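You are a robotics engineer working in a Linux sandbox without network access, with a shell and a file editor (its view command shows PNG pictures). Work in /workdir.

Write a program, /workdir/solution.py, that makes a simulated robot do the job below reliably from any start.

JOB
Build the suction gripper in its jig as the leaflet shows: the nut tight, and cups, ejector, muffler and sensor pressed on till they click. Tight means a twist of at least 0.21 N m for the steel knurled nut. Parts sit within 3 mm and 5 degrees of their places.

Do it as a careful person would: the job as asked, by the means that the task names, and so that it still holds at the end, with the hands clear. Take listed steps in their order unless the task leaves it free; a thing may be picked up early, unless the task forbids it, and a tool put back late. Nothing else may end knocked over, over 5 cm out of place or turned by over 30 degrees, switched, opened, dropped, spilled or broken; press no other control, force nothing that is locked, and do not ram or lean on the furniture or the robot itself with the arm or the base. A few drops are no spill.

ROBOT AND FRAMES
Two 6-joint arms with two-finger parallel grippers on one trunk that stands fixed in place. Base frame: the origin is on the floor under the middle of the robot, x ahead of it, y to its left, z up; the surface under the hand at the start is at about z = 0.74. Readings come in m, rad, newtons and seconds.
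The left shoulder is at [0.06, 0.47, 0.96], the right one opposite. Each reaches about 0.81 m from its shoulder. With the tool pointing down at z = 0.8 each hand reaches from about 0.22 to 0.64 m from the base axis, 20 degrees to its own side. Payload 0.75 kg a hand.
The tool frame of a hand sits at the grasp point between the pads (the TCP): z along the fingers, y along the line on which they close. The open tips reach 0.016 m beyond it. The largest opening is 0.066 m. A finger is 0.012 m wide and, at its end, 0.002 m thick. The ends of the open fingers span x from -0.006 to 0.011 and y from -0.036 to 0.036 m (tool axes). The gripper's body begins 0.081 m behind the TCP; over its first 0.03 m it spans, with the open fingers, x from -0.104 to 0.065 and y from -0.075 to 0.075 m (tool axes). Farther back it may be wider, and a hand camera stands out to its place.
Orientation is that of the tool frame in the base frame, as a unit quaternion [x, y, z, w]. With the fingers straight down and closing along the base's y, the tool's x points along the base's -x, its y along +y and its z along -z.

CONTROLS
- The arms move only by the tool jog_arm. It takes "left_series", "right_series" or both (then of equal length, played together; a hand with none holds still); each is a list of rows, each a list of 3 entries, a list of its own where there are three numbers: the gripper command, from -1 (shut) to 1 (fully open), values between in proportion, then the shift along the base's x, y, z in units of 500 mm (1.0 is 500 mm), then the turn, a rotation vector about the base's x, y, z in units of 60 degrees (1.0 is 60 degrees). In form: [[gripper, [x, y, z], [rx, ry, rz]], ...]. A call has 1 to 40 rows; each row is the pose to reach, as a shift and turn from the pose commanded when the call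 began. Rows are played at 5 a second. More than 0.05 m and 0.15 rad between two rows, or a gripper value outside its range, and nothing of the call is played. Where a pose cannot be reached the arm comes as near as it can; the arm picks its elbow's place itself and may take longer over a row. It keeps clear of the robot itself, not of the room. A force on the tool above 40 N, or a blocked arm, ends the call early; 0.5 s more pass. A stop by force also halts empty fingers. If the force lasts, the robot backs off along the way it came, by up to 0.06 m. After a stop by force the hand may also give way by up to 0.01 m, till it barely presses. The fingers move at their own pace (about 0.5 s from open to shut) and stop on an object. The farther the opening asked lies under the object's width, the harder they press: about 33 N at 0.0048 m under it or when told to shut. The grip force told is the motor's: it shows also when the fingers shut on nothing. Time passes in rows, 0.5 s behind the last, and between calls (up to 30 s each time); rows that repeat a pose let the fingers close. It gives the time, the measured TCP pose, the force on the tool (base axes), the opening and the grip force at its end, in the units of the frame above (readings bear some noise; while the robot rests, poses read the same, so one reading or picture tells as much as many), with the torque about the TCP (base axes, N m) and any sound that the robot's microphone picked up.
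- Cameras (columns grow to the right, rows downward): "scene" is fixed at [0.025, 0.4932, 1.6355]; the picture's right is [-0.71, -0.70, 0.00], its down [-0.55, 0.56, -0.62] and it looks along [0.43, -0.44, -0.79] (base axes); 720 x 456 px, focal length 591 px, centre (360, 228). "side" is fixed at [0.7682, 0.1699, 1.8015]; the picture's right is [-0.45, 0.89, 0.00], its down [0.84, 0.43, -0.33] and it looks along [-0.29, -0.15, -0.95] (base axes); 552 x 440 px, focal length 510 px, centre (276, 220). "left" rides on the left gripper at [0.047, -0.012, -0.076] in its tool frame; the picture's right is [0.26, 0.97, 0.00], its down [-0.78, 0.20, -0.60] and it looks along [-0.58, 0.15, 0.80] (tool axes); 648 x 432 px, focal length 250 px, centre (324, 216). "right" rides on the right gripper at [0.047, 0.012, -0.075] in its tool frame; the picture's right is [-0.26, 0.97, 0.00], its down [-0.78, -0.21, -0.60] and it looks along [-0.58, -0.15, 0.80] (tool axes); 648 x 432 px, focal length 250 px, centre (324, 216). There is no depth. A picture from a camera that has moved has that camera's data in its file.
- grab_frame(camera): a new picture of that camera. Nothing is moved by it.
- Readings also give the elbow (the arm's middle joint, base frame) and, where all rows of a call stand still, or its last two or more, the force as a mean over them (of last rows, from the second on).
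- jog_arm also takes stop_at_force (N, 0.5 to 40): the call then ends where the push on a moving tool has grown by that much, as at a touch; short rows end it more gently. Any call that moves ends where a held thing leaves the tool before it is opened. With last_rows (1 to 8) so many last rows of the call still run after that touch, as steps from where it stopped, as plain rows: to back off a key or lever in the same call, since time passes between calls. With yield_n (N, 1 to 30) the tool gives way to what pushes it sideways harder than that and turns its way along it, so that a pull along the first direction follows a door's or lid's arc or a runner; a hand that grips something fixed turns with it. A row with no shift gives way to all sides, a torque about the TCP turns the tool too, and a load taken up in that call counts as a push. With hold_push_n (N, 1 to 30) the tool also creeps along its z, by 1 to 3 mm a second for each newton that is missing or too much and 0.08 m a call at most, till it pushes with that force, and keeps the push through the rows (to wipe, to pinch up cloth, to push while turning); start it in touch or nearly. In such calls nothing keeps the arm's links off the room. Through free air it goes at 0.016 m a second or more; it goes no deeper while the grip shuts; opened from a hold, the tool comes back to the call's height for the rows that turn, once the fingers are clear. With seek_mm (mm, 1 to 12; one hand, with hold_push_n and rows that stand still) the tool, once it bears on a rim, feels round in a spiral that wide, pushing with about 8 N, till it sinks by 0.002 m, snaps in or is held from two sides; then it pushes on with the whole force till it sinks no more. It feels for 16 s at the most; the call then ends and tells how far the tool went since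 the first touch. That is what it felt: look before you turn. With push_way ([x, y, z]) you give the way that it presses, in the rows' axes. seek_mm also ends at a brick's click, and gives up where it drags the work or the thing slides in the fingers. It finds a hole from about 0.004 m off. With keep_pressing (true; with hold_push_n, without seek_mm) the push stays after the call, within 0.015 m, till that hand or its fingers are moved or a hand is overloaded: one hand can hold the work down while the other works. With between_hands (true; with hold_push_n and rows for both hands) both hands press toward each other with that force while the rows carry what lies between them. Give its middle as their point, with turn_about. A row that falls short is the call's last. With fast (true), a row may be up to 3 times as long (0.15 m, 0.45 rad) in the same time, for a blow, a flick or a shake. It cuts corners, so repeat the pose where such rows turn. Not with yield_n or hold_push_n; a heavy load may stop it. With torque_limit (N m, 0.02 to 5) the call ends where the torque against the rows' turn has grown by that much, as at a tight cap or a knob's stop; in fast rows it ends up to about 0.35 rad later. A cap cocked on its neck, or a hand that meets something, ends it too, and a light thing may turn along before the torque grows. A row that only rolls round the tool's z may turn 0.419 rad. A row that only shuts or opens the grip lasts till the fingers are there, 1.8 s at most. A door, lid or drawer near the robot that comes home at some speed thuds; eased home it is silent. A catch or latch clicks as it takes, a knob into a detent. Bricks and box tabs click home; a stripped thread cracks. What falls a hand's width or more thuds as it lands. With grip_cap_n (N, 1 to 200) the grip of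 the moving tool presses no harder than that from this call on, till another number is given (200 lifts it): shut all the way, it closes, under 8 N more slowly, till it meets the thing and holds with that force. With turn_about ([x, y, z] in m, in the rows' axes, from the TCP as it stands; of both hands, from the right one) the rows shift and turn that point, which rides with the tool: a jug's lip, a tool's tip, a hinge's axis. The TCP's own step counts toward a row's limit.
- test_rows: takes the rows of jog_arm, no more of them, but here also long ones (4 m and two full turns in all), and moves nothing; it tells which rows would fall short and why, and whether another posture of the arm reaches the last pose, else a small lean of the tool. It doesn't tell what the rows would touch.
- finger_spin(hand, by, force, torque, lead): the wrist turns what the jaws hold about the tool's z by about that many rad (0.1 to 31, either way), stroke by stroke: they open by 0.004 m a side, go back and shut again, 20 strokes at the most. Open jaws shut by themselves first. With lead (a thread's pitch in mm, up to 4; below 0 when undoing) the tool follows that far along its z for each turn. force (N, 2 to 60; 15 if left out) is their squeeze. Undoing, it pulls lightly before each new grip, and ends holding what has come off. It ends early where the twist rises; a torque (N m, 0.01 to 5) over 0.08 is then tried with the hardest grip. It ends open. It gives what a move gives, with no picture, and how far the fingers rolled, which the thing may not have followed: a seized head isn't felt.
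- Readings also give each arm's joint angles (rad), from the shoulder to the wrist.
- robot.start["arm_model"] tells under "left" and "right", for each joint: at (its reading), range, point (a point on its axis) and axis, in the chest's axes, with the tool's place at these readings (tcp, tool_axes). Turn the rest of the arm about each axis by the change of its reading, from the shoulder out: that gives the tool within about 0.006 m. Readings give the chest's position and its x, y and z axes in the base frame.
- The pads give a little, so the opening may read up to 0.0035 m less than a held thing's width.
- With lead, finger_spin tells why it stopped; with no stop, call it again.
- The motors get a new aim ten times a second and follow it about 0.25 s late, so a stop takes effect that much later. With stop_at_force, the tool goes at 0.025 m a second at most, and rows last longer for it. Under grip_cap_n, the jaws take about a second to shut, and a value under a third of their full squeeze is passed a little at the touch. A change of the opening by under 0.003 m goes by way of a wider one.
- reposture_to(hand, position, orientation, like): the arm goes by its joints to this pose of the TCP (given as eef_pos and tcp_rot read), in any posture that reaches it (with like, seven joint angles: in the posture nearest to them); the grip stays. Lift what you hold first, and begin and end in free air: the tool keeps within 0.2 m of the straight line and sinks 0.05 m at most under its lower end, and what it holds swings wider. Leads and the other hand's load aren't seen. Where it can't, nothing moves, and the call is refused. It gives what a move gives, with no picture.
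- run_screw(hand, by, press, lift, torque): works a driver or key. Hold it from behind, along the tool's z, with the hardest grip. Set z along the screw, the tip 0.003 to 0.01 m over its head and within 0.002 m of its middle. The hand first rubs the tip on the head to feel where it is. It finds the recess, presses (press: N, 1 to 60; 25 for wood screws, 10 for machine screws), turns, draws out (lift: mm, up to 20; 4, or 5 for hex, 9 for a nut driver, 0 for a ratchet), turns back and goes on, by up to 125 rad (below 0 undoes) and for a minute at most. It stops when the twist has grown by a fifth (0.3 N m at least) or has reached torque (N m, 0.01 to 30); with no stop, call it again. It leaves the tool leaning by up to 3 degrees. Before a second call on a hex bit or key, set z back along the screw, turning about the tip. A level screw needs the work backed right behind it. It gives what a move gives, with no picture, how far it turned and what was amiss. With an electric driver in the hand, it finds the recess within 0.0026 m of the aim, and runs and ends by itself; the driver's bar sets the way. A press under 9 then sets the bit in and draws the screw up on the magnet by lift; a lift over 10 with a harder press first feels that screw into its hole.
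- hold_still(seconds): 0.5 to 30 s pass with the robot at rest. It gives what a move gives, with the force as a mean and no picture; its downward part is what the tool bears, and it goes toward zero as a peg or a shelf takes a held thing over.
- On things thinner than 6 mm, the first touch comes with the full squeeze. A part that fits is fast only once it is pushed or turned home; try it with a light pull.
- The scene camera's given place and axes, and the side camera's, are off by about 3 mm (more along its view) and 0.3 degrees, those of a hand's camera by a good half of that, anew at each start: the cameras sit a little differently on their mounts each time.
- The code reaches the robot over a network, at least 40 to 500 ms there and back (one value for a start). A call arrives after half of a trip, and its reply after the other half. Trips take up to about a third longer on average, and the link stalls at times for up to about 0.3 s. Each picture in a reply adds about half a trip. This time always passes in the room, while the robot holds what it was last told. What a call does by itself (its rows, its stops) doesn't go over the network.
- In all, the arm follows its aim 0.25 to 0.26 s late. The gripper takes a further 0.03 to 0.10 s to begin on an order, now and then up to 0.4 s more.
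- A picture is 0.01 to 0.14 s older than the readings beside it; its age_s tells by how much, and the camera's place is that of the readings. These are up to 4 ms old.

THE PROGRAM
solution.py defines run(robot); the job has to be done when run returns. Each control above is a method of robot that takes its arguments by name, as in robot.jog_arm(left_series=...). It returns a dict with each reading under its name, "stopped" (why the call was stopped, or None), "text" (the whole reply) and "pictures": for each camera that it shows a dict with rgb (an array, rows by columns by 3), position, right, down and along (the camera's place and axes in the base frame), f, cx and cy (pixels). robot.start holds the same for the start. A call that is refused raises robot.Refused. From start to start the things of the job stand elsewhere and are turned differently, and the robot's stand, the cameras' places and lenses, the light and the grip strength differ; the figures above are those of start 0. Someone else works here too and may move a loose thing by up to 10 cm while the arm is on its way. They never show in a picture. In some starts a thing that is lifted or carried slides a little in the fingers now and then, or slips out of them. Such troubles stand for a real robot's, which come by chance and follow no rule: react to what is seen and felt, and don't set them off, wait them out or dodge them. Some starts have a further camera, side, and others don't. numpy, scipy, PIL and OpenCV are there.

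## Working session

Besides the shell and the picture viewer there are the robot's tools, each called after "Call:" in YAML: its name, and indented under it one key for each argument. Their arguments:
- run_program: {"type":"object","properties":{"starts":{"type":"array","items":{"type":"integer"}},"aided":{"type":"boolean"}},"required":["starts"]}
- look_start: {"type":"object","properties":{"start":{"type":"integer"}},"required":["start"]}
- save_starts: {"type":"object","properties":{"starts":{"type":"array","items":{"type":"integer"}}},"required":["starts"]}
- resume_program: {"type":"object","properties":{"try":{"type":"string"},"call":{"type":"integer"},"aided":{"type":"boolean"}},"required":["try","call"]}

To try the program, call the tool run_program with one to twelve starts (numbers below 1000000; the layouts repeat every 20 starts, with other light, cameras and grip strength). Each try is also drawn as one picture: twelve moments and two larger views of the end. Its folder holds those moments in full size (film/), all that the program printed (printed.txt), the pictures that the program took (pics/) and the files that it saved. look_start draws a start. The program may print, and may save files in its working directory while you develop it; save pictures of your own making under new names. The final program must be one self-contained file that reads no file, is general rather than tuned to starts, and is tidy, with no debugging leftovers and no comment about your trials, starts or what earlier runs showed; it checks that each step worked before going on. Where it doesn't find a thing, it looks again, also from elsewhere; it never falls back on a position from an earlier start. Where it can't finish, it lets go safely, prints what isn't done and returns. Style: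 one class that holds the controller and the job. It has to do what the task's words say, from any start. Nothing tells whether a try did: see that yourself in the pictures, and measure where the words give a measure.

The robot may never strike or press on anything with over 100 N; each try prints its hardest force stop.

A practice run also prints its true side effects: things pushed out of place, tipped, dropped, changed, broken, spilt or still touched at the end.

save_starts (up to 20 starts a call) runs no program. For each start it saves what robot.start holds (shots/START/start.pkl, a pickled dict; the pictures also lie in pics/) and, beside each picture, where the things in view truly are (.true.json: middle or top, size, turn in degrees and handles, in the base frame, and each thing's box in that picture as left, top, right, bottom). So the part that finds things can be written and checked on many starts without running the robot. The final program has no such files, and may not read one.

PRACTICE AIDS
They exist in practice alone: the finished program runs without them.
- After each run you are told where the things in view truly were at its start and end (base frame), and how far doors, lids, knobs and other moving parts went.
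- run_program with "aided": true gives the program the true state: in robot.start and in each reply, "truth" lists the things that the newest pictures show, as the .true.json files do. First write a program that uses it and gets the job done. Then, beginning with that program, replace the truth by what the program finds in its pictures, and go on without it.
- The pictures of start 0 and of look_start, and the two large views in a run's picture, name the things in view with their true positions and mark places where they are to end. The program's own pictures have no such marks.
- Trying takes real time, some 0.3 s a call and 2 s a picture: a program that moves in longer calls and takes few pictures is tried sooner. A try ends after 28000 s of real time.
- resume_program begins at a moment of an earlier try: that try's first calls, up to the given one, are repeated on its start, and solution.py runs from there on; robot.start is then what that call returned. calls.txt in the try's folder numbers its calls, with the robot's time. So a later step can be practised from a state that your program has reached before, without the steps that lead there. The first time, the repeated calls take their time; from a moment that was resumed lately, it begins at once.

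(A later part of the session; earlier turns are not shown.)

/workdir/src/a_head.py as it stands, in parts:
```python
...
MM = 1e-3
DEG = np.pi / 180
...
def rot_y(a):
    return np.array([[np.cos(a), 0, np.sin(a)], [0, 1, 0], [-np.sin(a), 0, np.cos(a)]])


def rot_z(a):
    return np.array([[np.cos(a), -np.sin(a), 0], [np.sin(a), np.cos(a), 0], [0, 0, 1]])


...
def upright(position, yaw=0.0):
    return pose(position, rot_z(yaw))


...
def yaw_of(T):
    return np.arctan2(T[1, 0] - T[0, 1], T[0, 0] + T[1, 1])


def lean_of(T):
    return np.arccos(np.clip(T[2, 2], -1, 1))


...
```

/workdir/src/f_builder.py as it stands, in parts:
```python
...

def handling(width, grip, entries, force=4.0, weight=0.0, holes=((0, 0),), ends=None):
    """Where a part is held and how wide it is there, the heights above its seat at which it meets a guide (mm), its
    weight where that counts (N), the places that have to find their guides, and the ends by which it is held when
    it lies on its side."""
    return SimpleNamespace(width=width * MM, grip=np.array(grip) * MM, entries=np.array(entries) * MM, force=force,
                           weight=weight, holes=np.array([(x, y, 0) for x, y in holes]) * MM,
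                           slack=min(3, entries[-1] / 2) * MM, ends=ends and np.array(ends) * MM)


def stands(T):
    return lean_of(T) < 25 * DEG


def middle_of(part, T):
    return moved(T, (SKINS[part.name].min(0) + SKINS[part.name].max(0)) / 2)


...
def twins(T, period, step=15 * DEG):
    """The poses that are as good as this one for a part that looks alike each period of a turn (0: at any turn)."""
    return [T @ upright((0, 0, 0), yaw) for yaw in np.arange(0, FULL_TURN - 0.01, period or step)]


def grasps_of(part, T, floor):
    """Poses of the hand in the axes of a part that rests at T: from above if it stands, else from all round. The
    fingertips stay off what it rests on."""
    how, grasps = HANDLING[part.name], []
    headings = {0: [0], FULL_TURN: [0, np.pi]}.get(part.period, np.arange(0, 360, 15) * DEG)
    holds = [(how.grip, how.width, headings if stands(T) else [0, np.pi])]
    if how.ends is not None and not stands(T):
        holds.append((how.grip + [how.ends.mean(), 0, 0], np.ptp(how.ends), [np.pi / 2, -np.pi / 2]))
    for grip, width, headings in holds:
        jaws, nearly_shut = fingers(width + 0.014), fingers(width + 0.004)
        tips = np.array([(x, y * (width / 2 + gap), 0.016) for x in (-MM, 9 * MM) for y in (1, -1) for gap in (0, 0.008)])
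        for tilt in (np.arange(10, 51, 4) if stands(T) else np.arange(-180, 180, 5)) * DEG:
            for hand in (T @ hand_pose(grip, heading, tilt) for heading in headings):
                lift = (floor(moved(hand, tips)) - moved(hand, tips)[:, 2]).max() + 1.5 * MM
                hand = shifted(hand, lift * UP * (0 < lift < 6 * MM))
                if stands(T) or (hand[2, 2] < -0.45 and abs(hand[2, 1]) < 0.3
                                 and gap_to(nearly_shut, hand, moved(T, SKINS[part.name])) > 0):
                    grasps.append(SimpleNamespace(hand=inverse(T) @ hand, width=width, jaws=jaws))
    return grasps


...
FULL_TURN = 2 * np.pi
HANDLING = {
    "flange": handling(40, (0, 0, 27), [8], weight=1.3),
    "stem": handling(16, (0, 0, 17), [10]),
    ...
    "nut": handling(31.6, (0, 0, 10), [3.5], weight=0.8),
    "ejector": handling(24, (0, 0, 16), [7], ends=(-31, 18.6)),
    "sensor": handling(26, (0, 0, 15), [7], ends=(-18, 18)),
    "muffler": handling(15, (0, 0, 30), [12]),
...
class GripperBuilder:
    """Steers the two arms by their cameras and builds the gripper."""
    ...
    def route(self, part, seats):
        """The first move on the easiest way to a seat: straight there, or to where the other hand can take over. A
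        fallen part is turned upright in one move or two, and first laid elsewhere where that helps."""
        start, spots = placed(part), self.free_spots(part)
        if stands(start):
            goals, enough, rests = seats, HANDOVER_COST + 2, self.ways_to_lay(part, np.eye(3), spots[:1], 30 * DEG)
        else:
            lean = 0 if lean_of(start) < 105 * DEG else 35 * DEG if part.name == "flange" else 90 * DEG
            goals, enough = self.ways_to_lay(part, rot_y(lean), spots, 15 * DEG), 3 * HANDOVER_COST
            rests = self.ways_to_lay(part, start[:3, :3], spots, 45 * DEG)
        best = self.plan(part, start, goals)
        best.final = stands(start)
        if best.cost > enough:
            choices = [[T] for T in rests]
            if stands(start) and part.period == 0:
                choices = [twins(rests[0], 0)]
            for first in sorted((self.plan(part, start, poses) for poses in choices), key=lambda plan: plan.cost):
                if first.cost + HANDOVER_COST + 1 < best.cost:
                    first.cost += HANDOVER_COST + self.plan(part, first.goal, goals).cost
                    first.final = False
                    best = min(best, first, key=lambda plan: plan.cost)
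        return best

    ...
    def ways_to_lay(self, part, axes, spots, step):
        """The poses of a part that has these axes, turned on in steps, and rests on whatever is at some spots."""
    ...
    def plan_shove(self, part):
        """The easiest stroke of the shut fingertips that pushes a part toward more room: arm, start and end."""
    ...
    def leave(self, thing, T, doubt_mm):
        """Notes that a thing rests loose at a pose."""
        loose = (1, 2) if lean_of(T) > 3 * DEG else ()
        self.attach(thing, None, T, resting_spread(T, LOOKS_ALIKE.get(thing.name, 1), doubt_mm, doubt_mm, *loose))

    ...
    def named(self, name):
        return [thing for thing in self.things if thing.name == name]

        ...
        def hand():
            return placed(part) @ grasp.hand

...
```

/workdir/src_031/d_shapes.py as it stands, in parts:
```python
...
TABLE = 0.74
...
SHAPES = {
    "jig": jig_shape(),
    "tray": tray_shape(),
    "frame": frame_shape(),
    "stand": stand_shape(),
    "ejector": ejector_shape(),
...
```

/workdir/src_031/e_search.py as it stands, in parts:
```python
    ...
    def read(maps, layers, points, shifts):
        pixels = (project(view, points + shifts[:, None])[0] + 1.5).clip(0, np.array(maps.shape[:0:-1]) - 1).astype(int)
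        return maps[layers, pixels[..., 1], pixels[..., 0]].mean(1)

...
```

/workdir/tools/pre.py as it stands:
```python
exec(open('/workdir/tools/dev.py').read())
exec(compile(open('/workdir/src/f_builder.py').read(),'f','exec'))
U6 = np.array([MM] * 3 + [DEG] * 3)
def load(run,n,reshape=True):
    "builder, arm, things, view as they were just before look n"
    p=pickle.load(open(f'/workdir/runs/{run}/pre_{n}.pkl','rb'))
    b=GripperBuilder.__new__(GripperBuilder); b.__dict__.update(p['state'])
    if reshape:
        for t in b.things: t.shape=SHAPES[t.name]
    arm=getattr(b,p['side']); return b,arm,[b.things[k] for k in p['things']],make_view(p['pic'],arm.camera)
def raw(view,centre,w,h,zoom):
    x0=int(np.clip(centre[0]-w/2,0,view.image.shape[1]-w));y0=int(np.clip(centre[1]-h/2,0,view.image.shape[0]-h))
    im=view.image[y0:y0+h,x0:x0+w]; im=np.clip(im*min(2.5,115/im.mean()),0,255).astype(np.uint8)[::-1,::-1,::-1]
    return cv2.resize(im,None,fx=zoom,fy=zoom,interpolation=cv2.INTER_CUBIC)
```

```bash
cd /workdir && cat > /tmp/t_fl.py <<'E'
import sys,time; __name__='x'
exec(open('/workdir/tools/drops.py').read())
st=pickle.load(open('runs/031_start103/cp_143.pkl','rb'))['state']
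b=GripperBuilder.__new__(GripperBuilder); b.__dict__.update(st)
for t in b.things: t.shape=SHAPES[t.name]; t.found_at=[]
part=b.named('flange')[0]; print(part.T, part.period, lean_of(part.T)/DEG)
for k in range(4):
    t0=time.time(); p=b.route(part,twins(part.seat,part.period))
    if not np.isfinite(p.cost): print('none',b.plan_shove(part)); break
    H=[X@p.grasp.hand for X in (p.start,p.goal)]
    print(p.arm.side,p.cost,p.final,'lean',lean_of(p.start)/DEG,lean_of(p.goal)/DEG,p.goal[:3,3],[int(np.arcsin(-h[2,0])/DEG) for h in H],time.time()-t0)
    if p.final: break
    T=p.goal
    if lean_of(T)<40*DEG: T=upright([*T[:2,3],TABLE],yaw_of(T))
    b.leave(part,T,4)
E
cat tools/drops.py; python3 /tmp/t_fl.py
```

```text
exec(open('/workdir/tools/pre.py').read())
import glob
def drop_files(): return sorted(glob.glob('/workdir/runs/030_*/drop_*.pkl'),key=lambda f:(int(f.split('start')[1].split('/')[0]),int(f.split('_')[-1][:-4])))
def load_drop(f):
    r=pickle.load(open(f,'rb')); r['tag']=f.split('030_start')[1].replace('/drop_',':')[:-4]; vs=[]
    for t in r['things']: t.shape=SHAPES[t.name]
    for v in r['views']:
        hand=body(fingers(v['opening']),v['hand'],v['cov'],name='hand'); view=make_view(v['pic'],body([],v['camera'],parent=hand)); view.hand=hand; view.truth=v['truth']; vs.append(view)
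    r['vs']=vs; return r
[[ 0.594 -0.091 -0.799  0.376]
 [-0.054 -0.996  0.073 -0.067]
 [-0.803 -0.    -0.597  0.777]
 [ 0.     0.     0.     1.   ]] 0 126.62617125448402
none (namespace(side='right', shoulder=array([ 0.06, -0.47,  0.96]), hand=namespace(shape=[namespace(planes=array([[-0.942, -0.106,  0.317, -0.003],
       [-0.941, -0.075,  0.33 , -0.004],
       [-0.933,  0.043,  0.358, -0.008],
       [-0.204,  0.934,  0.295, -0.038],
       [-0.165,  0.954,  0.251, -0.041],
       [-0.034,  0.316, -0.948, -0.074],
       [-0.021,  0.119,  0.993, -0.02 ],
       [-0.004, -0.994, -0.105,  0.034],
       [ 0.   ,  0.196,  0.981, -0.022],
       [ 0.   ,  0.922,  0.387, -0.039],
       [ 0.002, -0.996, -0.095,  0.034],
       [ 0.005, -0.995, -0.097,  0.034],
       [ 0.01 ,  0.483, -0.876, -0.077],
       [ 0.832,  0.429,  0.353, -0.028],
       [ 0.973,  0.007,  0.232, -0.012],
       [ 0.975, -0.023,  0.22 , -0.011]]), corners=array([[-0.001,  0.033,  0.016],
       [ 0.009,  0.033,  0.016],
       [-0.001,  0.036,  0.016],
       [ 0.009,  0.036,  0.016],
       [-0.014,  0.036, -0.02 ],
       [ 0.016,  0.051, -0.02 ],
       [-0.029,  0.041, -0.063],
       [ 0.027,  0.041, -0.065],
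       [-0.029,  0.053, -0.059],
       [ 0.025,  0.061, -0.054]]), middle=array([-0.001,  0.047, -0.024]), stuff=13, lathe=None, radius=np.float64(0.049682592524947805), points=array([], shape=(0, 3), dtype=float64), steps=array([], shape=(0, 3), dtype=float64)), namespace(planes=array([[-0.942,  0.106,  0.317, -0.003],
       [-0.941,  0.075,  0.33 , -0.004],
       [-0.933, -0.043,  0.358, -0.008],
       [-0.204, -0.934,  0.295, -0.038],
       [-0.165, -0.954,  0.251, -0.041],
       [-0.034, -0.316, -0.948, -0.074],
       [-0.021, -0.119,  0.993, -0.02 ],
       [-0.004,  0.994, -0.105,  0.034],
       [ 0.   , -0.922,  0.387, -0.039],
       [ 0.   , -0.196,  0.981, -0.022],
       [ 0.002,  0.996, -0.095,  0.034],
       [ 0.005,  0.995, -0.097,  0.034],
       [ 0.01 , -0.483, -0.876, -0.077],
       [ 0.832, -0.429,  0.353, -0.028],
       [ 0.973, -0.007,  0.232, -0.012],
       [ 0.975,  0.023,  0.22 , -0.011]]), corners=array([[-0.001, -0.033,  0.016],
       [ 0.009, -0.033,  0.016],
       [-0.001, -0.036,  0.016],
       [ 0.009, -0.036,  0.016],
       [-0.014, -0.036, -0.02 ],
       [ 0.016, -0.051, -0.02 ],
       [-0.029, -0.041, -0.063],
       [ 0.027, -0.041, -0.065],
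       [-0.029, -0.053, -0.059],
       [ 0.025, -0.061, -0.054]]), middle=array([-0.001, -0.047, -0.024]), stuff=13, lathe=None, radius=np.float64(0.049682592524947805), points=array([], shape=(0, 3), dtype=float64), steps=array([], shape=(0, 3), dtype=float64)), namespace(planes=array([[-0.613, -0.   ,  0.79 ,  0.047],
       [-0.596,  0.05 ,  0.801,  0.045],
       [-0.044,  0.981,  0.19 , -0.048],
       [-0.011, -1.   , -0.028,  0.04 ],
       [ 0.011, -1.   , -0.025,  0.039],
       [ 0.02 , -0.999, -0.029,  0.039],
       [ 0.048,  0.953,  0.298, -0.043],
       [ 0.064,  0.   , -0.998, -0.074],
       [ 0.129,  0.143, -0.981, -0.081],
       [ 0.136,  0.966, -0.22 , -0.075],
       [ 0.155,  0.179,  0.971,  0.031],
       [ 0.245,  0.92 , -0.307, -0.08 ],
       [ 0.398, -0.829,  0.394,  0.042],
       [ 0.565,  0.426, -0.707, -0.083],
       [ 0.613, -0.053,  0.789,  0.023],
       [ 0.744,  0.31 , -0.592, -0.075],
       [ 0.786, -0.036,  0.617,  0.009],
       [ 0.976,  0.207, -0.069, -0.044],
       [ 0.977,  0.205, -0.065, -0.043],
       [ 0.977,  0.205,  0.064, -0.036]]), corners=array([[ 0.028,  0.042, -0.049],
       [ 0.028,  0.059, -0.048],
       [ 0.032,  0.041, -0.054],
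       [ 0.028,  0.061, -0.054],
       [ 0.031,  0.041, -0.065],
       [ 0.028,  0.059, -0.06 ],
       [ 0.025,  0.041, -0.073],
       [ 0.013,  0.059, -0.072],
       [-0.022,  0.042, -0.076],
       [-0.022,  0.063, -0.076],
       [ 0.021,  0.041, -0.043],
       [ 0.018,  0.059, -0.046]]), middle=array([ 0.005,  0.052, -0.059]), stuff=13, lathe=None, radius=np.float64(0.03364669374544845), points=array([], shape=(0, 3), dtype=float64), steps=array([], shape=(0, 3), dtype=float64)), namespace(planes=array([[-0.613,  0.   ,  0.79 ,  0.047],
       [-0.596, -0.05 ,  0.801,  0.045],
       [-0.044, -0.981,  0.19 , -0.048],
       [-0.011,  1.   , -0.028,  0.04 ],
       [ 0.011,  1.   , -0.025,  0.039],
       [ 0.02 ,  0.999, -0.029,  0.039],
       [ 0.048, -0.953,  0.298, -0.043],
       [ 0.064, -0.   , -0.998, -0.074],
       [ 0.129, -0.143, -0.981, -0.081],
       [ 0.136, -0.966, -0.22 , -0.075],
       [ 0.155, -0.179,  0.971,  0.031],
       [ 0.245, -0.92 , -0.307, -0.08 ],
       [ 0.398,  0.829,  0.394,  0.042],
       [ 0.565, -0.426, -0.707, -0.083],
       [ 0.613,  0.053,  0.789,  0.023],
       [ 0.744, -0.31 , -0.592, -0.075],
       [ 0.786,  0.036,  0.617,  0.009],
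       [ 0.976, -0.207, -0.069, -0.044],
       [ 0.977, -0.205, -0.065, -0.043],
       [ 0.977, -0.205,  0.064, -0.036]]), corners=array([[ 0.028, -0.042, -0.049],
       [ 0.028, -0.059, -0.048],
       [ 0.032, -0.041, -0.054],
       [ 0.028, -0.061, -0.054],
       [ 0.031, -0.041, -0.065],
       [ 0.028, -0.059, -0.06 ],
       [ 0.025, -0.041, -0.073],
       [ 0.013, -0.059, -0.072],
       [-0.022, -0.042, -0.076],
       [-0.022, -0.063, -0.076],
       [ 0.021, -0.041, -0.043],
       [ 0.018, -0.059, -0.046]]), middle=array([ 0.005, -0.052, -0.059]), stuff=13, lathe=None, radius=np.float64(0.03364669374544845), points=array([], shape=(0, 3), dtype=float64), steps=array([], shape=(0, 3), dtype=float64))], T=array([[-0.093, -0.995,  0.037,  0.356],
       [-0.935,  0.1  ,  0.341, -0.12 ],
       [-0.343, -0.003, -0.939,  0.869],
       [ 0.   ,  0.   ,  0.   ,  1.   ]]), cov=array([[ 0., -0., -0., -0., -0., -0.],
       [-0.,  0., -0.,  0.,  0.,  0.],
       [-0., -0.,  0.,  0., -0., -0.],
       [-0.,  0.,  0.,  0., -0., -0.],
       [-0.,  0., -0., -0.,  0.,  0.],
       [-0.,  0., -0., -0.,  0.,  0.]]), parent=None, name='hand'), told_mount=array([[-0.256, -0.777, -0.576,  0.047],
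       [ 0.967, -0.205, -0.152,  0.013],
       [-0.   , -0.595,  0.803, -0.074],
       [ 0.   ,  0.   ,  0.   ,  1.   ]]), camera=namespace(shape=[], T=array([[-0.256, -0.776, -0.576,  0.049],
       [ 0.967, -0.205, -0.154,  0.012],
       [ 0.001, -0.596,  0.803, -0.076],
       [ 0.   ,  0.   ,  0.   ,  1.   ]]), cov=array([[0., 0., 0., 0., 0., 0.],
       [0., 0., 0., 0., 0., 0.],
       [0., 0., 0., 0., 0., 0.],
       [0., 0., 0., 0., 0., 0.],
       [0., 0., 0., 0., 0., 0.],
       [0., 0., 0., 0., 0., 0.]]), parent=namespace(shape=[namespace(planes=array([[-0.942, -0.106,  0.317, -0.003],
       [-0.941, -0.075,  0.33 , -0.004],
       [-0.933,  0.043,  0.358, -0.008],
       [-0.204,  0.934,  0.295, -0.038],
       [-0.165,  0.954,  0.251, -0.041],
       [-0.034,  0.316, -0.948, -0.074],
       [-0.021,  0.119,  0.993, -0.02 ],
       [-0.004, -0.994, -0.105,  0.034],
       [ 0.   ,  0.196,  0.981, -0.022],
       [ 0.   ,  0.922,  0.387, -0.039],
       [ 0.002, -0.996, -0.095,  0.034],
       [ 0.005, -0.995, -0.097,  0.034],
       [ 0.01 ,  0.483, -0.876, -0.077],
       [ 0.832,  0.429,  0.353, -0.028],
       [ 0.973,  0.007,  0.232, -0.012],
       [ 0.975, -0.023,  0.22 , -0.011]]), corners=array([[-0.001,  0.033,  0.016],
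       [ 0.009,  0.033,  0.016],
       [-0.001,  0.036,  0.016],
       [ 0.009,  0.036,  0.016],
       [-0.014,  0.036, -0.02 ],
       [ 0.016,  0.051, -0.02 ],
       [-0.029,  0.041, -0.063],
       [ 0.027,  0.041, -0.065],
       [-0.029,  0.053, -0.059],
       [ 0.025,  0.061, -0.054]]), middle=array([-0.001,  0.047, -0.024]), stuff=13, lathe=None, radius=np.float64(0.049682592524947805), points=array([], shape=(0, 3), dtype=float64), steps=array([], shape=(0, 3), dtype=float64)), namespace(planes=array([[-0.942,  0.106,  0.317, -0.003],
       [-0.941,  0.075,  0.33 , -0.004],
       [-0.933, -0.043,  0.358, -0.008],
       [-0.204, -0.934,  0.295, -0.038],
       [-0.165, -0.954,  0.251, -0.041],
       [-0.034, -0.316, -0.948, -0.074],
       [-0.021, -0.119,  0.993, -0.02 ],
       [-0.004,  0.994, -0.105,  0.034],
       [ 0.   , -0.922,  0.387, -0.039],
       [ 0.   , -0.196,  0.981, -0.022],
       [ 0.002,  0.996, -0.095,  0.034],
       [ 0.005,  0.995, -0.097,  0.034],
       [ 0.01 , -0.483, -0.876, -0.077],
       [ 0.832, -0.429,  0.353, -0.028],
       [ 0.973, -0.007,  0.232, -0.012],
       [ 0.975,  0.023,  0.22 , -0.011]]), corners=array([[-0.001, -0.033,  0.016],
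       [ 0.009, -0.033,  0.016],
       [-0.001, -0.036,  0.016],
       [ 0.009, -0.036,  0.016],
       [-0.014, -0.036, -0.02 ],
       [ 0.016, -0.051, -0.02 ],
       [-0.029, -0.041, -0.063],
       [ 0.027, -0.041, -0.065],
       [-0.029, -0.053, -0.059],
       [ 0.025, -0.061, -0.054]]), middle=array([-0.001, -0.047, -0.024]), stuff=13, lathe=None, radius=np.float64(0.049682592524947805), points=array([], shape=(0, 3), dtype=float64), steps=array([], shape=(0, 3), dtype=float64)), namespace(planes=array([[-0.613, -0.   ,  0.79 ,  0.047],
       [-0.596,  0.05 ,  0.801,  0.045],
       [-0.044,  0.981,  0.19 , -0.048],
       [-0.011, -1.   , -0.028,  0.04 ],
       [ 0.011, -1.   , -0.025,  0.039],
       [ 0.02 , -0.999, -0.029,  0.039],
       [ 0.048,  0.953,  0.298, -0.043],
       [ 0.064,  0.   , -0.998, -0.074],
       [ 0.129,  0.143, -0.981, -0.081],
       [ 0.136,  0.966, -0.22 , -0.075],
       [ 0.155,  0.179,  0.971,  0.031],
       [ 0.245,  0.92 , -0.307, -0.08 ],
       [ 0.398, -0.829,  0.394,  0.042],
       [ 0.565,  0.426, -0.707, -0.083],
       [ 0.613, -0.053,  0.789,  0.023],
       [ 0.744,  0.31 , -0.592, -0.075],
       [ 0.786, -0.036,  0.617,  0.009],
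       [ 0.976,  0.207, -0.069, -0.044],
       [ 0.977,  0.205, -0.065, -0.043],
       [ 0.977,  0.205,  0.064, -0.036]]), corners=array([[ 0.028,  0.042, -0.049],
       [ 0.028,  0.059, -0.048],
       [ 0.032,  0.041, -0.054],
       [ 0.028,  0.061, -0.054],
       [ 0.031,  0.041, -0.065],
       [ 0.028,  0.059, -0.06 ],
       [ 0.025,  0.041, -0.073],
       [ 0.013,  0.059, -0.072],
       [-0.022,  0.042, -0.076],
       [-0.022,  0.063, -0.076],
       [ 0.021,  0.041, -0.043],
       [ 0.018,  0.059, -0.046]]), middle=array([ 0.005,  0.052, -0.059]), stuff=13, lathe=None, radius=np.float64(0.03364669374544845), points=array([], shape=(0, 3), dtype=float64), steps=array([], shape=(0, 3), dtype=float64)), namespace(planes=array([[-0.613,  0.   ,  0.79 ,  0.047],
       [-0.596, -0.05 ,  0.801,  0.045],
       [-0.044, -0.981,  0.19 , -0.048],
       [-0.011,  1.   , -0.028,  0.04 ],
       [ 0.011,  1.   , -0.025,  0.039],
       [ 0.02 ,  0.999, -0.029,  0.039],
       [ 0.048, -0.953,  0.298, -0.043],
       [ 0.064, -0.   , -0.998, -0.074],
       [ 0.129, -0.143, -0.981, -0.081],
       [ 0.136, -0.966, -0.22 , -0.075],
       [ 0.155, -0.179,  0.971,  0.031],
       [ 0.245, -0.92 , -0.307, -0.08 ],
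       [ 0.398,  0.829,  0.394,  0.042],
       [ 0.565, -0.426, -0.707, -0.083],
       [ 0.613,  0.053,  0.789,  0.023],
       [ 0.744, -0.31 , -0.592, -0.075],
       [ 0.786,  0.036,  0.617,  0.009],
       [ 0.976, -0.207, -0.069, -0.044],
       [ 0.977, -0.205, -0.065, -0.043],
       [ 0.977, -0.205,  0.064, -0.036]]), corners=array([[ 0.028, -0.042, -0.049],
       [ 0.028, -0.059, -0.048],
       [ 0.032, -0.041, -0.054],
       [ 0.028, -0.061, -0.054],
       [ 0.031, -0.041, -0.065],
       [ 0.028, -0.059, -0.06 ],
       [ 0.025, -0.041, -0.073],
       [ 0.013, -0.059, -0.072],
       [-0.022, -0.042, -0.076],
       [-0.022, -0.063, -0.076],
       [ 0.021, -0.041, -0.043],
       [ 0.018, -0.059, -0.046]]), middle=array([ 0.005, -0.052, -0.059]), stuff=13, lathe=None, radius=np.float64(0.03364669374544845), points=array([], shape=(0, 3), dtype=float64), steps=array([], shape=(0, 3), dtype=float64))], T=array([[-0.093, -0.995,  0.037,  0.356],
       [-0.935,  0.1  ,  0.341, -0.12 ],
       [-0.343, -0.003, -0.939,  0.869],
       [ 0.   ,  0.   ,  0.   ,  1.   ]]), cov=array([[ 0., -0., -0., -0., -0., -0.],
       [-0.,  0., -0.,  0.,  0.,  0.],
       [-0., -0.,  0.,  0., -0., -0.],
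       [-0.,  0.,  0.,  0., -0., -0.],
       [-0.,  0., -0., -0.,  0.,  0.],
       [-0.,  0., -0., -0.,  0.,  0.]]), parent=None, name='hand'), name=''), bulk=[namespace(planes=array([[-1.   , -0.   ,  0.   , -0.036],
       [-0.972, -0.233,  0.   , -0.041],
       [-0.972,  0.233, -0.   , -0.041],
       [ 0.   , -1.   , -0.   , -0.075],
       [ 0.   ,  0.   , -1.   , -0.111],
       [-0.   , -0.   ,  1.   ,  0.079],
       [-0.   ,  1.   ,  0.   , -0.075],
       [ 0.972, -0.233, -0.   , -0.041],
       [ 0.972,  0.233,  0.   , -0.041],
       [ 1.   , -0.   , -0.   , -0.036]]), corners=array([[ 0.036,  0.025, -0.079],
       [ 0.036,  0.025, -0.111],
       [ 0.036, -0.025, -0.079],
       [ 0.036, -0.025, -0.111],
       [-0.036,  0.025, -0.079],
       [-0.036,  0.025, -0.111],
       [-0.036, -0.025, -0.079],
       [-0.036, -0.025, -0.111],
       [ 0.024,  0.075, -0.079],
       [ 0.024,  0.075, -0.111],
       [ 0.024, -0.075, -0.079],
       [ 0.024, -0.075, -0.111],
       [-0.024,  0.075, -0.079],
       [-0.024,  0.075, -0.111],
       [-0.024, -0.075, -0.079],
       [-0.024, -0.075, -0.111]]), middle=array([ 0.   ,  0.   , -0.095]), stuff=13, lathe=None, radius=np.float64(0.08035546029984521), points=array([], shape=(0, 3), dtype=float64), steps=array([], shape=(0, 3), dtype=float64)), namespace(planes=array([[-0.695,  0.   ,  0.719,  0.086],
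       [-0.501, -0.   , -0.865, -0.056],
       [-0.   , -1.   ,  0.   ,  0.   ],
       [-0.   ,  1.   ,  0.   , -0.026],
       [ 0.587,  0.   ,  0.81 ,  0.027],
       [ 0.819, -0.   , -0.573, -0.1  ]]), corners=array([[ 0.066,  0.   , -0.081],
       [ 0.051,  0.   , -0.071],
       [ 0.036,  0.   , -0.085],
       [ 0.055,  0.   , -0.096],
       [ 0.066,  0.026, -0.081],
       [ 0.051,  0.026, -0.071],
       [ 0.036,  0.026, -0.085],
       [ 0.055,  0.026, -0.096]]), middle=array([ 0.051,  0.013, -0.083]), stuff=13, lathe=None, radius=np.float64(0.0197895174271633), points=array([], shape=(0, 3), dtype=float64), steps=array([], shape=(0, 3), dtype=float64)), namespace(planes=array([[-1.   ,  0.   ,  0.   , -0.104],
       [ 0.   , -1.   ,  0.   , -0.024],
       [-0.   , -0.   , -1.   , -0.135],
       [ 0.   ,  0.   ,  1.   ,  0.082],
< truncated lines 297-594 >
...  ,  0.   ],
       [-0.003,  0.   ,  0.   ],
       [-0.003,  0.   ,  0.   ],
       [-0.003,  0.   ,  0.   ],
       [-0.003,  0.   ,  0.   ],
       [-0.003,  0.   ,  0.   ],
       [-0.003,  0.   ,  0.   ],
       [-0.003,  0.   ,  0.   ],
       [-0.003,  0.   ,  0.   ],
       [-0.003,  0.   ,  0.   ],
       [-0.003,  0.   ,  0.   ],
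       [-0.003,  0.   ,  0.   ],
       [-0.003,  0.   ,  0.   ],
       [-0.003,  0.   ,  0.   ],
       [-0.003,  0.   ,  0.   ],
       [ 0.   , -0.003,  0.   ],
       [ 0.   , -0.003,  0.   ],
       [ 0.   , -0.003,  0.   ],
       [ 0.   , -0.003,  0.   ],
       [ 0.   , -0.003,  0.   ],
       [ 0.   , -0.003,  0.   ],
       [ 0.   , -0.003,  0.   ],
       [ 0.   , -0.003,  0.   ],
       [ 0.   , -0.003,  0.   ],
       [ 0.   , -0.003,  0.   ],
       [ 0.   , -0.003,  0.   ],
       [ 0.   , -0.003,  0.   ],
       [ 0.   , -0.003,  0.   ],
       [ 0.   , -0.003,  0.   ],
       [ 0.   , -0.003,  0.   ],
       [ 0.   , -0.003,  0.   ],
       [ 0.   , -0.003,  0.   ],
       [ 0.   , -0.003,  0.   ],
       [ 0.   , -0.003,  0.   ],
       [ 0.003,  0.   ,  0.   ],
       [ 0.003,  0.   ,  0.   ],
       [ 0.003,  0.   ,  0.   ],
       [ 0.003,  0.   ,  0.   ],
       [ 0.003,  0.   ,  0.   ],
       [ 0.003,  0.   ,  0.   ],
       [ 0.003,  0.   ,  0.   ],
       [ 0.003,  0.   ,  0.   ],
       [ 0.003,  0.   ,  0.   ],
       [ 0.003,  0.   ,  0.   ],
       [ 0.003,  0.   ,  0.   ],
       [ 0.003,  0.   ,  0.   ],
       [ 0.003,  0.   ,  0.   ],
       [ 0.003,  0.   ,  0.   ],
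       [ 0.003,  0.   ,  0.   ],
       [ 0.003,  0.   ,  0.   ],
       [ 0.003,  0.   ,  0.   ],
       [ 0.003,  0.   ,  0.   ],
       [ 0.003,  0.   ,  0.   ],
       [ 0.003,  0.   ,  0.   ],
       [ 0.003,  0.   ,  0.   ],
       [ 0.003,  0.   ,  0.   ],
       [ 0.003,  0.   ,  0.   ],
       [ 0.003,  0.   ,  0.   ],
       [ 0.003,  0.   ,  0.   ],
       [ 0.003,  0.   ,  0.   ],
       [ 0.   ,  0.003,  0.   ],
       [ 0.   ,  0.003,  0.   ],
       [ 0.   ,  0.003,  0.   ],
       [ 0.   ,  0.003,  0.   ],
       [ 0.   ,  0.003,  0.   ],
       [ 0.   ,  0.003,  0.   ],
       [ 0.   ,  0.003,  0.   ],
       [ 0.   ,  0.003,  0.   ],
       [ 0.   ,  0.003,  0.   ],
       [ 0.   ,  0.003,  0.   ],
       [ 0.   ,  0.003,  0.   ],
       [ 0.   ,  0.003,  0.   ],
       [ 0.   ,  0.003,  0.   ],
       [ 0.   ,  0.003,  0.   ],
       [ 0.   ,  0.003,  0.   ],
       [ 0.   ,  0.003,  0.   ],
       [ 0.   ,  0.003,  0.   ],
       [ 0.   ,  0.003,  0.   ],
       [ 0.   ,  0.003,  0.   ],
       [-0.003,  0.   ,  0.   ],
       [-0.003,  0.   ,  0.   ],
       [-0.003,  0.   ,  0.   ],
       [-0.003,  0.   ,  0.   ],
       [-0.003,  0.   ,  0.   ],
       [-0.003,  0.   ,  0.   ],
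       [-0.003,  0.   ,  0.   ],
       [-0.003,  0.   ,  0.   ],
       [-0.003,  0.   ,  0.   ],
       [-0.003,  0.   ,  0.   ],
       [-0.003,  0.   ,  0.   ],
       [-0.003,  0.   ,  0.   ],
       [-0.003,  0.   ,  0.   ],
       [-0.003,  0.   ,  0.   ],
       [-0.003,  0.   ,  0.   ],
       [-0.003,  0.   ,  0.   ],
       [-0.003,  0.   ,  0.   ],
       [-0.003,  0.   ,  0.   ],
       [-0.003,  0.   ,  0.   ],
       [-0.003,  0.   ,  0.   ],
       [-0.003,  0.   ,  0.   ],
       [-0.003,  0.   ,  0.   ],
       [-0.003,  0.   ,  0.   ],
       [-0.003,  0.   ,  0.   ],
       [-0.003,  0.   ,  0.   ],
       [-0.003,  0.   ,  0.   ],
       [ 0.   , -0.003,  0.   ],
       [ 0.   , -0.003,  0.   ],
       [ 0.   , -0.003,  0.   ],
       [ 0.   , -0.003,  0.   ],
       [ 0.   , -0.003,  0.   ],
       [ 0.   , -0.003,  0.   ],
       [ 0.   , -0.003,  0.   ],
       [ 0.   , -0.003,  0.   ],
       [ 0.   , -0.003,  0.   ],
       [ 0.   , -0.003,  0.   ],
       [ 0.   , -0.003,  0.   ],
       [ 0.   , -0.003,  0.   ],
       [ 0.   , -0.003,  0.   ],
       [ 0.   , -0.003,  0.   ],
       [ 0.   , -0.003,  0.   ],
       [ 0.   , -0.003,  0.   ],
       [ 0.   , -0.003,  0.   ],
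       [ 0.   , -0.003,  0.   ],
       [ 0.   , -0.003,  0.   ],
       [ 0.003,  0.   ,  0.   ],
       [ 0.003,  0.   ,  0.   ],
       [ 0.003,  0.   ,  0.   ],
       [ 0.003,  0.   ,  0.   ],
       [ 0.003,  0.   ,  0.   ],
       [ 0.003,  0.   ,  0.   ],
       [ 0.003,  0.   ,  0.   ],
       [ 0.003,  0.   ,  0.   ],
       [ 0.003,  0.   ,  0.   ],
       [ 0.003,  0.   ,  0.   ],
       [ 0.003,  0.   ,  0.   ],
       [ 0.003,  0.   ,  0.   ],
       [ 0.003,  0.   ,  0.   ],
       [ 0.003,  0.   ,  0.   ],
       [ 0.003,  0.   ,  0.   ],
       [ 0.003,  0.   ,  0.   ],
       [ 0.003,  0.   ,  0.   ],
       [ 0.003,  0.   ,  0.   ],
       [ 0.003,  0.   ,  0.   ],
       [ 0.003,  0.   ,  0.   ],
       [ 0.003,  0.   ,  0.   ],
       [ 0.003,  0.   ,  0.   ],
       [ 0.003,  0.   ,  0.   ],
       [ 0.003,  0.   ,  0.   ],
       [ 0.003,  0.   ,  0.   ],
       [ 0.003,  0.   ,  0.   ],
       [ 0.   ,  0.   ,  0.003],
       [ 0.   ,  0.   ,  0.003],
       [ 0.   ,  0.   ,  0.003],
       [ 0.   ,  0.   ,  0.003],
       [ 0.   ,  0.   ,  0.003],
       [ 0.   ,  0.   ,  0.003],
       [ 0.   ,  0.   ,  0.003],
       [ 0.   ,  0.   ,  0.003],
       [ 0.   ,  0.   ,  0.003],
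       [ 0.   ,  0.   ,  0.003],
       [ 0.   ,  0.   ,  0.003],
       [ 0.   ,  0.   ,  0.003],
       [ 0.   ,  0.   ,  0.003],
       [ 0.   ,  0.   ,  0.003],
       [ 0.   ,  0.   ,  0.003],
       [ 0.   ,  0.   ,  0.003],
       [ 0.   ,  0.   ,  0.003],
       [ 0.   ,  0.   ,  0.003],
       [ 0.   ,  0.   ,  0.003],
       [ 0.   ,  0.   ,  0.003],
       [ 0.   ,  0.   ,  0.003],
       [ 0.   ,  0.   ,  0.003],
       [ 0.   ,  0.   ,  0.003],
       [ 0.   ,  0.   ,  0.003],
       [ 0.   ,  0.   ,  0.003],
       [ 0.   ,  0.   ,  0.003],
       [ 0.   ,  0.   ,  0.003],
       [ 0.   ,  0.   ,  0.003],
       [ 0.   ,  0.   ,  0.003],
       [ 0.   ,  0.   ,  0.003],
       [ 0.   ,  0.   ,  0.003],
       [ 0.   ,  0.   ,  0.003],
       [ 0.   ,  0.   ,  0.003],
       [ 0.   ,  0.   ,  0.003],
       [ 0.   ,  0.   ,  0.003],
       [ 0.   ,  0.   ,  0.003],
       [ 0.   ,  0.   ,  0.003],
       [ 0.   ,  0.   ,  0.003],
       [ 0.   ,  0.   ,  0.003],
       [ 0.   ,  0.   ,  0.003],
       [ 0.   ,  0.   ,  0.003],
       [ 0.   ,  0.   ,  0.003],
       [ 0.   ,  0.   ,  0.003],
       [ 0.   ,  0.   ,  0.003],
       [ 0.   ,  0.   ,  0.003],
       [ 0.   ,  0.   ,  0.003],
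       [ 0.   ,  0.   ,  0.003],
       [ 0.   ,  0.   ,  0.003],
       [ 0.   ,  0.   ,  0.003],
       [ 0.   ,  0.   ,  0.003],
       [ 0.   ,  0.   ,  0.003],
       [ 0.   ,  0.   ,  0.003],
       [ 0.   ,  0.   ,  0.003],
       [ 0.   ,  0.   ,  0.003],
       [ 0.   ,  0.   ,  0.003],
       [ 0.   ,  0.   ,  0.003],
       [ 0.   ,  0.   ,  0.003],
       [ 0.   ,  0.   ,  0.003],
       [ 0.   ,  0.   ,  0.003],
       [ 0.   ,  0.   ,  0.003],
       [ 0.   ,  0.   ,  0.003],
       [ 0.   ,  0.   ,  0.003],
       [ 0.   ,  0.   ,  0.003],
       [ 0.   ,  0.   ,  0.003],
       [ 0.   ,  0.   ,  0.003],
       [ 0.   ,  0.   ,  0.003],
       [ 0.   ,  0.   ,  0.003],
       [ 0.   ,  0.   ,  0.003],
       [ 0.   ,  0.   ,  0.003],
       [ 0.   ,  0.   ,  0.003],
       [ 0.   ,  0.   ,  0.003],
       [ 0.   ,  0.   ,  0.003],
       [ 0.   ,  0.   ,  0.003],
       [ 0.   ,  0.   ,  0.003],
       [ 0.   ,  0.   ,  0.003],
       [ 0.   ,  0.   ,  0.003],
       [ 0.   ,  0.   ,  0.003],
       [ 0.   ,  0.   ,  0.003],
       [ 0.   ,  0.   ,  0.003],
       [ 0.   ,  0.   ,  0.003]])), namespace(planes=array([[-1.   ,  0.   ,  0.   , -0.038],
       [ 0.   , -1.   ,  0.   , -0.038],
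       [-0.   , -0.   , -1.   , -0.225],
       [ 0.   ,  0.   ,  1.   ,  0.111],
       [ 0.   ,  1.   ,  0.   , -0.038],
       [ 1.   ,  0.   ,  0.   , -0.038]]), corners=array([[-0.038, -0.038, -0.225],
       [ 0.038, -0.038, -0.225],
       [ 0.038,  0.038, -0.225],
       [-0.038,  0.038, -0.225],
       [-0.038, -0.038, -0.111],
       [ 0.038, -0.038, -0.111],
       [ 0.038,  0.038, -0.111],
       [-0.038,  0.038, -0.111]]), middle=array([ 0.   ,  0.   , -0.168]), stuff=13, lathe=None, radius=np.float64(0.07833900688673556), points=array([[-0.038, -0.037, -0.111],
       [-0.038, -0.034, -0.111],
       [-0.038, -0.031, -0.111],
       ...,
       [-0.038,  0.038, -0.119],
       [-0.038,  0.038, -0.116],
       [-0.038,  0.038, -0.113]], shape=(348, 3)), steps=array([[0.   , 0.003, 0.   ],
       [0.   , 0.003, 0.   ],
       [0.   , 0.003, 0.   ],
       ...,
       [0.   , 0.   , 0.003],
       [0.   , 0.   , 0.003],
       [0.   , 0.   , 0.003]], shape=(348, 3)))], load=None, errors=array([-0.007, -0.001,  0.004,  0.08 , -0.004, -0.03 , -0.002,  0.001,  0.02 ,  0.011, -0.015,  0.001,  0.005, -0.001,  0.001, -0.   , -0.001, -0.001, -0.   ,  0.   , -0.   ,  0.   , -0.   , -0.001,
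       -0.   ]), doubt=array([[ 0.   , -0.   ,  0.   , -0.   ,  0.   ,  0.   ,  0.   , -0.   , -0.   ,  0.   , -0.   , -0.   , -0.   ,  0.   ,  0.   ,  0.   , -0.   ,  0.   ,  0.   , -0.   ,  0.   , -0.   , -0.   ,
        -0.   ,  0.   ],
       [-0.   ,  0.   , -0.   ,  0.   ,  0.   ,  0.   , -0.   ,  0.   , -0.   , -0.   , -0.   ,  0.   ,  0.   , -0.   ,  0.   ,  0.   ,  0.   , -0.   ,  0.   , -0.   ,  0.   , -0.   ,  0.   ,
         0.   , -0.   ],
       [ 0.   , -0.   ,  0.   , -0.   , -0.   , -0.   ,  0.   , -0.   ,  0.   ,  0.   ,  0.   , -0.   , -0.   ,  0.   , -0.   ,  0.   , -0.   , -0.   , -0.   , -0.   , -0.   , -0.   , -0.   ,
        -0.   , -0.   ],
       [-0.   ,  0.   , -0.   ,  0.   , -0.   , -0.   ,  0.   ,  0.   ,  0.   ,  0.   , -0.   ,  0.   ,  0.   ,  0.   ,  0.   ,  0.   ,  0.   ,  0.   , -0.   ,  0.   ,  0.   ,  0.   , -0.   ,
         0.   , -0.   ],
       [ 0.   ,  0.   , -0.   , -0.   ,  0.   ,  0.   ,  0.   , -0.   , -0.   , -0.   , -0.   , -0.   ,  0.   ,  0.   ,  0.   , -0.   , -0.   ,  0.   ,  0.   ,  0.   ,  0.   , -0.   ,  0.   ,
         0.   ,  0.   ],
       [ 0.   ,  0.   , -0.   , -0.   ,  0.   ,  0.   , -0.   ,  0.   , -0.   , -0.   ,  0.   ,  0.   ,  0.   , -0.   ,  0.   ,  0.   ,  0.   ,  0.   , -0.   , -0.   ,  0.   , -0.   ,  0.   ,
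        -0.   , -0.   ],
       [ 0.   , -0.   ,  0.   ,  0.   ,  0.   , -0.   ,  0.   , -0.   , -0.   ,  0.   ,  0.   , -0.   , -0.   ,  0.   , -0.   ,  0.   , -0.   ,  0.   ,  0.   ,  0.   , -0.   ,  0.   , -0.   ,
        -0.   ,  0.   ],
       [-0.   ,  0.   , -0.   ,  0.   , -0.   ,  0.   , -0.   ,  0.001,  0.   , -0.   ,  0.   ,  0.   ,  0.   , -0.   , -0.   , -0.   ,  0.   , -0.   ,  0.   ,  0.   ,  0.   ,  0.   , -0.   ,
         0.   , -0.   ],
       [-0.   , -0.   ,  0.   ,  0.   , -0.   , -0.   , -0.   ,  0.   ,  0.009, -0.   ,  0.   , -0.   ,  0.   ,  0.   , -0.   ,  0.   ,  0.   , -0.   , -0.   , -0.   , -0.   , -0.   ,  0.   ,
        -0.   , -0.   ],
       [ 0.   , -0.   ,  0.   ,  0.   , -0.   , -0.   ,  0.   , -0.   , -0.   ,  0.   , -0.   , -0.   , -0.   ,  0.   ,  0.   ,  0.   , -0.   , -0.   , -0.   , -0.   ,  0.   ,  0.   , -0.   ,
         0.   , -0.   ],
       [-0.   , -0.   ,  0.   , -0.   , -0.   ,  0.   ,  0.   ,  0.   ,  0.   , -0.   ,  0.   , -0.   ,  0.   ,  0.   , -0.   , -0.   ,  0.   , -0.   ,  0.   ,  0.   ,  0.   , -0.   ,  0.   ,
        -0.   , -0.   ],
       [-0.   ,  0.   , -0.   ,  0.   , -0.   ,  0.   , -0.   ,  0.   , -0.   , -0.   , -0.   ,  0.   ,  0.   ,  0.   , -0.   ,  0.   , -0.   , -0.   ,  0.   , -0.   ,  0.   ,  0.   ,  0.   ,
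        -0.   , -0.   ],
       [-0.   ,  0.   , -0.   ,  0.   ,  0.   ,  0.   , -0.   ,  0.   ,  0.   , -0.   ,  0.   ,  0.   ,  0.   , -0.   ,  0.   , -0.   ,  0.   ,  0.   ,  0.   , -0.   ,  0.   ,  0.   ,  0.   ,
         0.   ,  0.   ],
       [ 0.   , -0.   ,  0.   ,  0.   ,  0.   , -0.   ,  0.   , -0.   ,  0.   ,  0.   ,  0.   ,  0.   , -0.   ,  0.   ,  0.   ,  0.   ,  0.   , -0.   , -0.   , -0.   ,  0.   ,  0.   ,  0.   ,
        -0.   , -0.   ],
       [ 0.   ,  0.   , -0.   ,  0.   ,  0.   ,  0.   , -0.   , -0.   , -0.   ,  0.   , -0.   , -0.   ,  0.   ,  0.   ,  0.   ,  0.   ,  0.   ,  0.   , -0.   , -0.   , -0.   ,  0.   , -0.   ,
         0.   , -0.   ],
       [ 0.   ,  0.   ,  0.   ,  0.   , -0.   ,  0.   ,  0.   , -0.   ,  0.   ,  0.   , -0.   ,  0.   , -0.   ,  0.   ,  0.   ,  0.   ,  0.   ,  0.   , -0.   ,  0.   , -0.   , -0.   , -0.   ,
         0.   ,  0.   ],
       [-0.   ,  0.   , -0.   ,  0.   , -0.   ,  0.   , -0.   ,  0.   ,  0.   , -0.   ,  0.   , -0.   ,  0.   ,  0.   ,  0.   ,  0.   ,  0.   ,  0.   ,  0.   ,  0.   ,  0.   ,  0.   , -0.   ,
         0.   , -0.   ],
       [ 0.   , -0.   , -0.   ,  0.   ,  0.   ,  0.   ,  0.   , -0.   , -0.   , -0.   , -0.   , -0.   ,  0.   , -0.   ,  0.   ,  0.   ,  0.   ,  0.   , -0.   ,  0.   ,  0.   ,  0.   , -0.   ,
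        -0.   ,  0.   ],
       [ 0.   ,  0.   , -0.   , -0.   ,  0.   , -0.   ,  0.   ,  0.   , -0.   , -0.   ,  0.   ,  0.   ,  0.   , -0.   , -0.   , -0.   ,  0.   , -0.   ,  0.   , -0.   , -0.   , -0.   ,  0.   ,
        -0.   , -0.   ],
       [-0.   , -0.   , -0.   ,  0.   ,  0.   , -0.   ,  0.   ,  0.   , -0.   , -0.   ,  0.   , -0.   , -0.   , -0.   , -0.   ,  0.   ,  0.   ,  0.   , -0.   ,  0.   , -0.   ,  0.   , -0.   ,
        -0.   , -0.   ],
       [ 0.   ,  0.   , -0.   ,  0.   ,  0.   ,  0.   , -0.   ,  0.   , -0.   ,  0.   ,  0.   ,  0.   ,  0.   ,  0.   , -0.   , -0.   ,  0.   ,  0.   , -0.   , -0.   ,  0.   , -0.   ,  0.   ,
         0.   ,  0.   ],
       [-0.   , -0.   , -0.   ,  0.   , -0.   , -0.   ,  0.   ,  0.   , -0.   ,  0.   , -0.   ,  0.   ,  0.   ,  0.   ,  0.   , -0.   ,  0.   ,  0.   , -0.   ,  0.   , -0.   ,  0.   ,  0.   ,
        -0.   , -0.   ],
       [-0.   ,  0.   , -0.   , -0.   ,  0.   ,  0.   , -0.   , -0.   ,  0.   , -0.   ,  0.   ,  0.   ,  0.   ,  0.   , -0.   , -0.   , -0.   , -0.   ,  0.   , -0.   ,  0.   ,  0.   ,  0.   ,
        -0.   , -0.   ],
       [-0.   ,  0.   , -0.   ,  0.   ,  0.   , -0.   , -0.   ,  0.   , -0.   ,  0.   , -0.   , -0.   ,  0.   , -0.   ,  0.   ,  0.   ,  0.   , -0.   , -0.   , -0.   ,  0.   , -0.   , -0.   ,
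         0.   ,  0.   ],
       [ 0.   , -0.   , -0.   , -0.   ,  0.   , -0.   ,  0.   , -0.   , -0.   , -0.   , -0.   , -0.   ,  0.   , -0.   , -0.   ,  0.   , -0.   ,  0.   , -0.   , -0.   ,  0.   , -0.   , -0.   ,
         0.   ,  0.   ]]), q=array([ 0.827,  0.347,  1.812,  0.232,  0.722, -0.825]), aim=array([ 0.825,  0.328,  1.8  ,  0.235,  0.727, -0.831]), bias=array([ 0.001, -0.002,  0.003, -0.001, -0.001,  0.002]), last_look=array([ 0.826,  0.349,  1.809,  0.233,  0.722, -0.825]), opening=0.066, jaws=0.066, parked=False, sure=True), array([[-0.578, -0.809,  0.102,  0.347],
       [-0.797,  0.587,  0.141, -0.107],
       [-0.174,  0.   , -0.985,  0.761],
       [ 0.   ,  0.   ,  0.   ,  1.   ]]), array([[-0.578, -0.809,  0.102,  0.359],
       [-0.797,  0.587,  0.141, -0.044],
       [-0.174,  0.   , -0.985,  0.761],
       [ 0.   ,  0.   ,  0.   ,  1.   ]]))
```

```bash
cd /workdir && python3 - <<'E'
s=open('src/f_builder.py').read()
old=s[s.index("def handling("):s.index("def stands(T)")]
new='''def handling(width, grip, entries, force=4.0, weight=0.0, holes=((0, 0),), spare=None):
    """How wide a part is where it is held and where that is, the heights above its seat at which it meets a guide
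    (mm), its weight where that counts (N) and the places that have to find their guides. A fallen part may offer a
    spare hold: width, place and the heading of the hand."""
    return SimpleNamespace(width=width * MM, grip=np.array(grip) * MM, entries=np.array(entries) * MM, force=force,
                           weight=weight, holes=np.array([(x, y, 0) for x, y in holes]) * MM,
                           slack=min(3, entries[-1] / 2) * MM, spare=spare)


'''
s=s.replace(old,new)
s=s.replace('''    if how.ends is not None and not stands(T):
        holds.append((how.grip + [how.ends.mean(), 0, 0], np.ptp(how.ends), [np.pi / 2, -np.pi / 2]))
''','''    if how.spare and not stands(T):
        width, grip, heading = how.spare
        holds.append((np.array(grip) * MM, width * MM, [heading * DEG, heading * DEG + np.pi]))
''')
s=s.replace('''handling(40, (0, 0, 27), [8], weight=1.3)''','''handling(40, (0, 0, 27), [8], weight=1.3, spare=(56, (0, 0, 15), 0))''')
s=s.replace('ends=(-31, 18.6))','spare=(49.6, (-6.2, 0, 16), 90))').replace('ends=(-18, 18))','spare=(36, (0, 0, 15), 90))')
s=s.replace('35 * DEG if part.name == "flange"','45 * DEG if part.name == "flange"')
open('src/f_builder.py','w').write(s)
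E
cat > /tmp/t_fl.py <<'E'
import sys,time; __name__='x'
exec(open('/workdir/tools/drops.py').read())
st=pickle.load(open('runs/031_start103/cp_143.pkl','rb'))['state']
b=GripperBuilder.__new__(GripperBuilder); b.__dict__.update(st)
for t in b.things: t.shape=SHAPES[t.name]; t.found_at=[]
part=b.named('flange')[0]; T0=part.T
for lean,yaw in eval(sys.argv[1]):
  part.T=b.ways_to_lay(part,rot_z(yaw*DEG)@rot_y(lean*DEG),[middle_of(part,T0)],FULL_TURN)[0]; s=''
  for k in range(4):
    t0=time.time(); p=b.route(part,twins(part.seat,part.period))
    if not np.isfinite(p.cost): s+=' none'; break
    H=[X@p.grasp.hand for X in (p.start,p.goal)]
    s+=f" | {p.arm.side[0]} {p.cost:.1f} w{p.grasp.width*1e3:.0f} {lean_of(p.start)/DEG:.0f}>{lean_of(p.goal)/DEG:.0f} {[int(np.arcsin(-h[2,0])/DEG) for h in H]} {time.time()-t0:.0f}s"
    if p.final: break
    T=p.goal
    if lean_of(T)<50*DEG: T=upright([*T[:2,3],TABLE],yaw_of(T))
    b.leave(part,T,4)
  print(lean,yaw,s,flush=True)
E
export OMP_NUM_THREADS=1; (python3 /tmp/t_fl.py "[(127,y) for y in (175,0,60,120,240,300)]" > /tmp/a.txt 2>&1 & python3 /tmp/t_fl.py "[(90,y) for y in (175,0,60,120,240,300)]" > /tmp/b.txt 2>&1; wait); cut -c1-200 /tmp/a.txt /tmp/b.txt
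```

```text
127 175  | l 10.9 w56 127>45 [37, -44] 1s | l 2.4 w40 0>0 [38, 38] 0s
127 0  | r 7.9 w56 127>45 [-21, 59] 1s | l 4.3 w40 0>0 [38, 38] 0s
127 60  | l 5.9 w40 127>45 [-41, 40] 1s | l 2.7 w40 0>0 [38, 38] 0s
127 120  | l 6.0 w56 127>45 [37, -44] 1s | l 2.4 w40 0>0 [38, 38] 0s
127 240  | r 9.9 w56 127>127 [2, 2] 21s | r 4.3 w56 127>45 [-41, 40] 1s | l 3.8 w40 0>0 [22, 22] 1s
127 300  | r 5.1 w56 127>45 [-41, 40] 1s | l 3.8 w40 0>0 [22, 22] 1s
90 175  | r 11.4 w56 90>90 [0, 0] 34s | r 5.8 w56 90>0 [-45, 45] 1s | l 3.9 w40 0>0 [22, 22] 1s
90 0  | r 9.9 w40 90>0 [-30, 59] 1s | l 3.1 w40 0>0 [38, 38] 0s
90 60  | l 6.8 w40 90>0 [-45, 45] 1s | l 3.1 w40 0>0 [38, 38] 0s
90 120  | r 10.9 w40 90>0 [-24, 65] 2s | l 3.1 w40 0>0 [38, 38] 0s
90 240  | r 11.1 w56 90>90 [5, 5] 32s | r 5.5 w56 90>0 [-45, 45] 1s | l 3.9 w40 0>0 [22, 22] 1s
90 300  | r 6.1 w40 90>0 [-45, 45] 1s | l 3.9 w40 0>0 [22, 22] 1s
```

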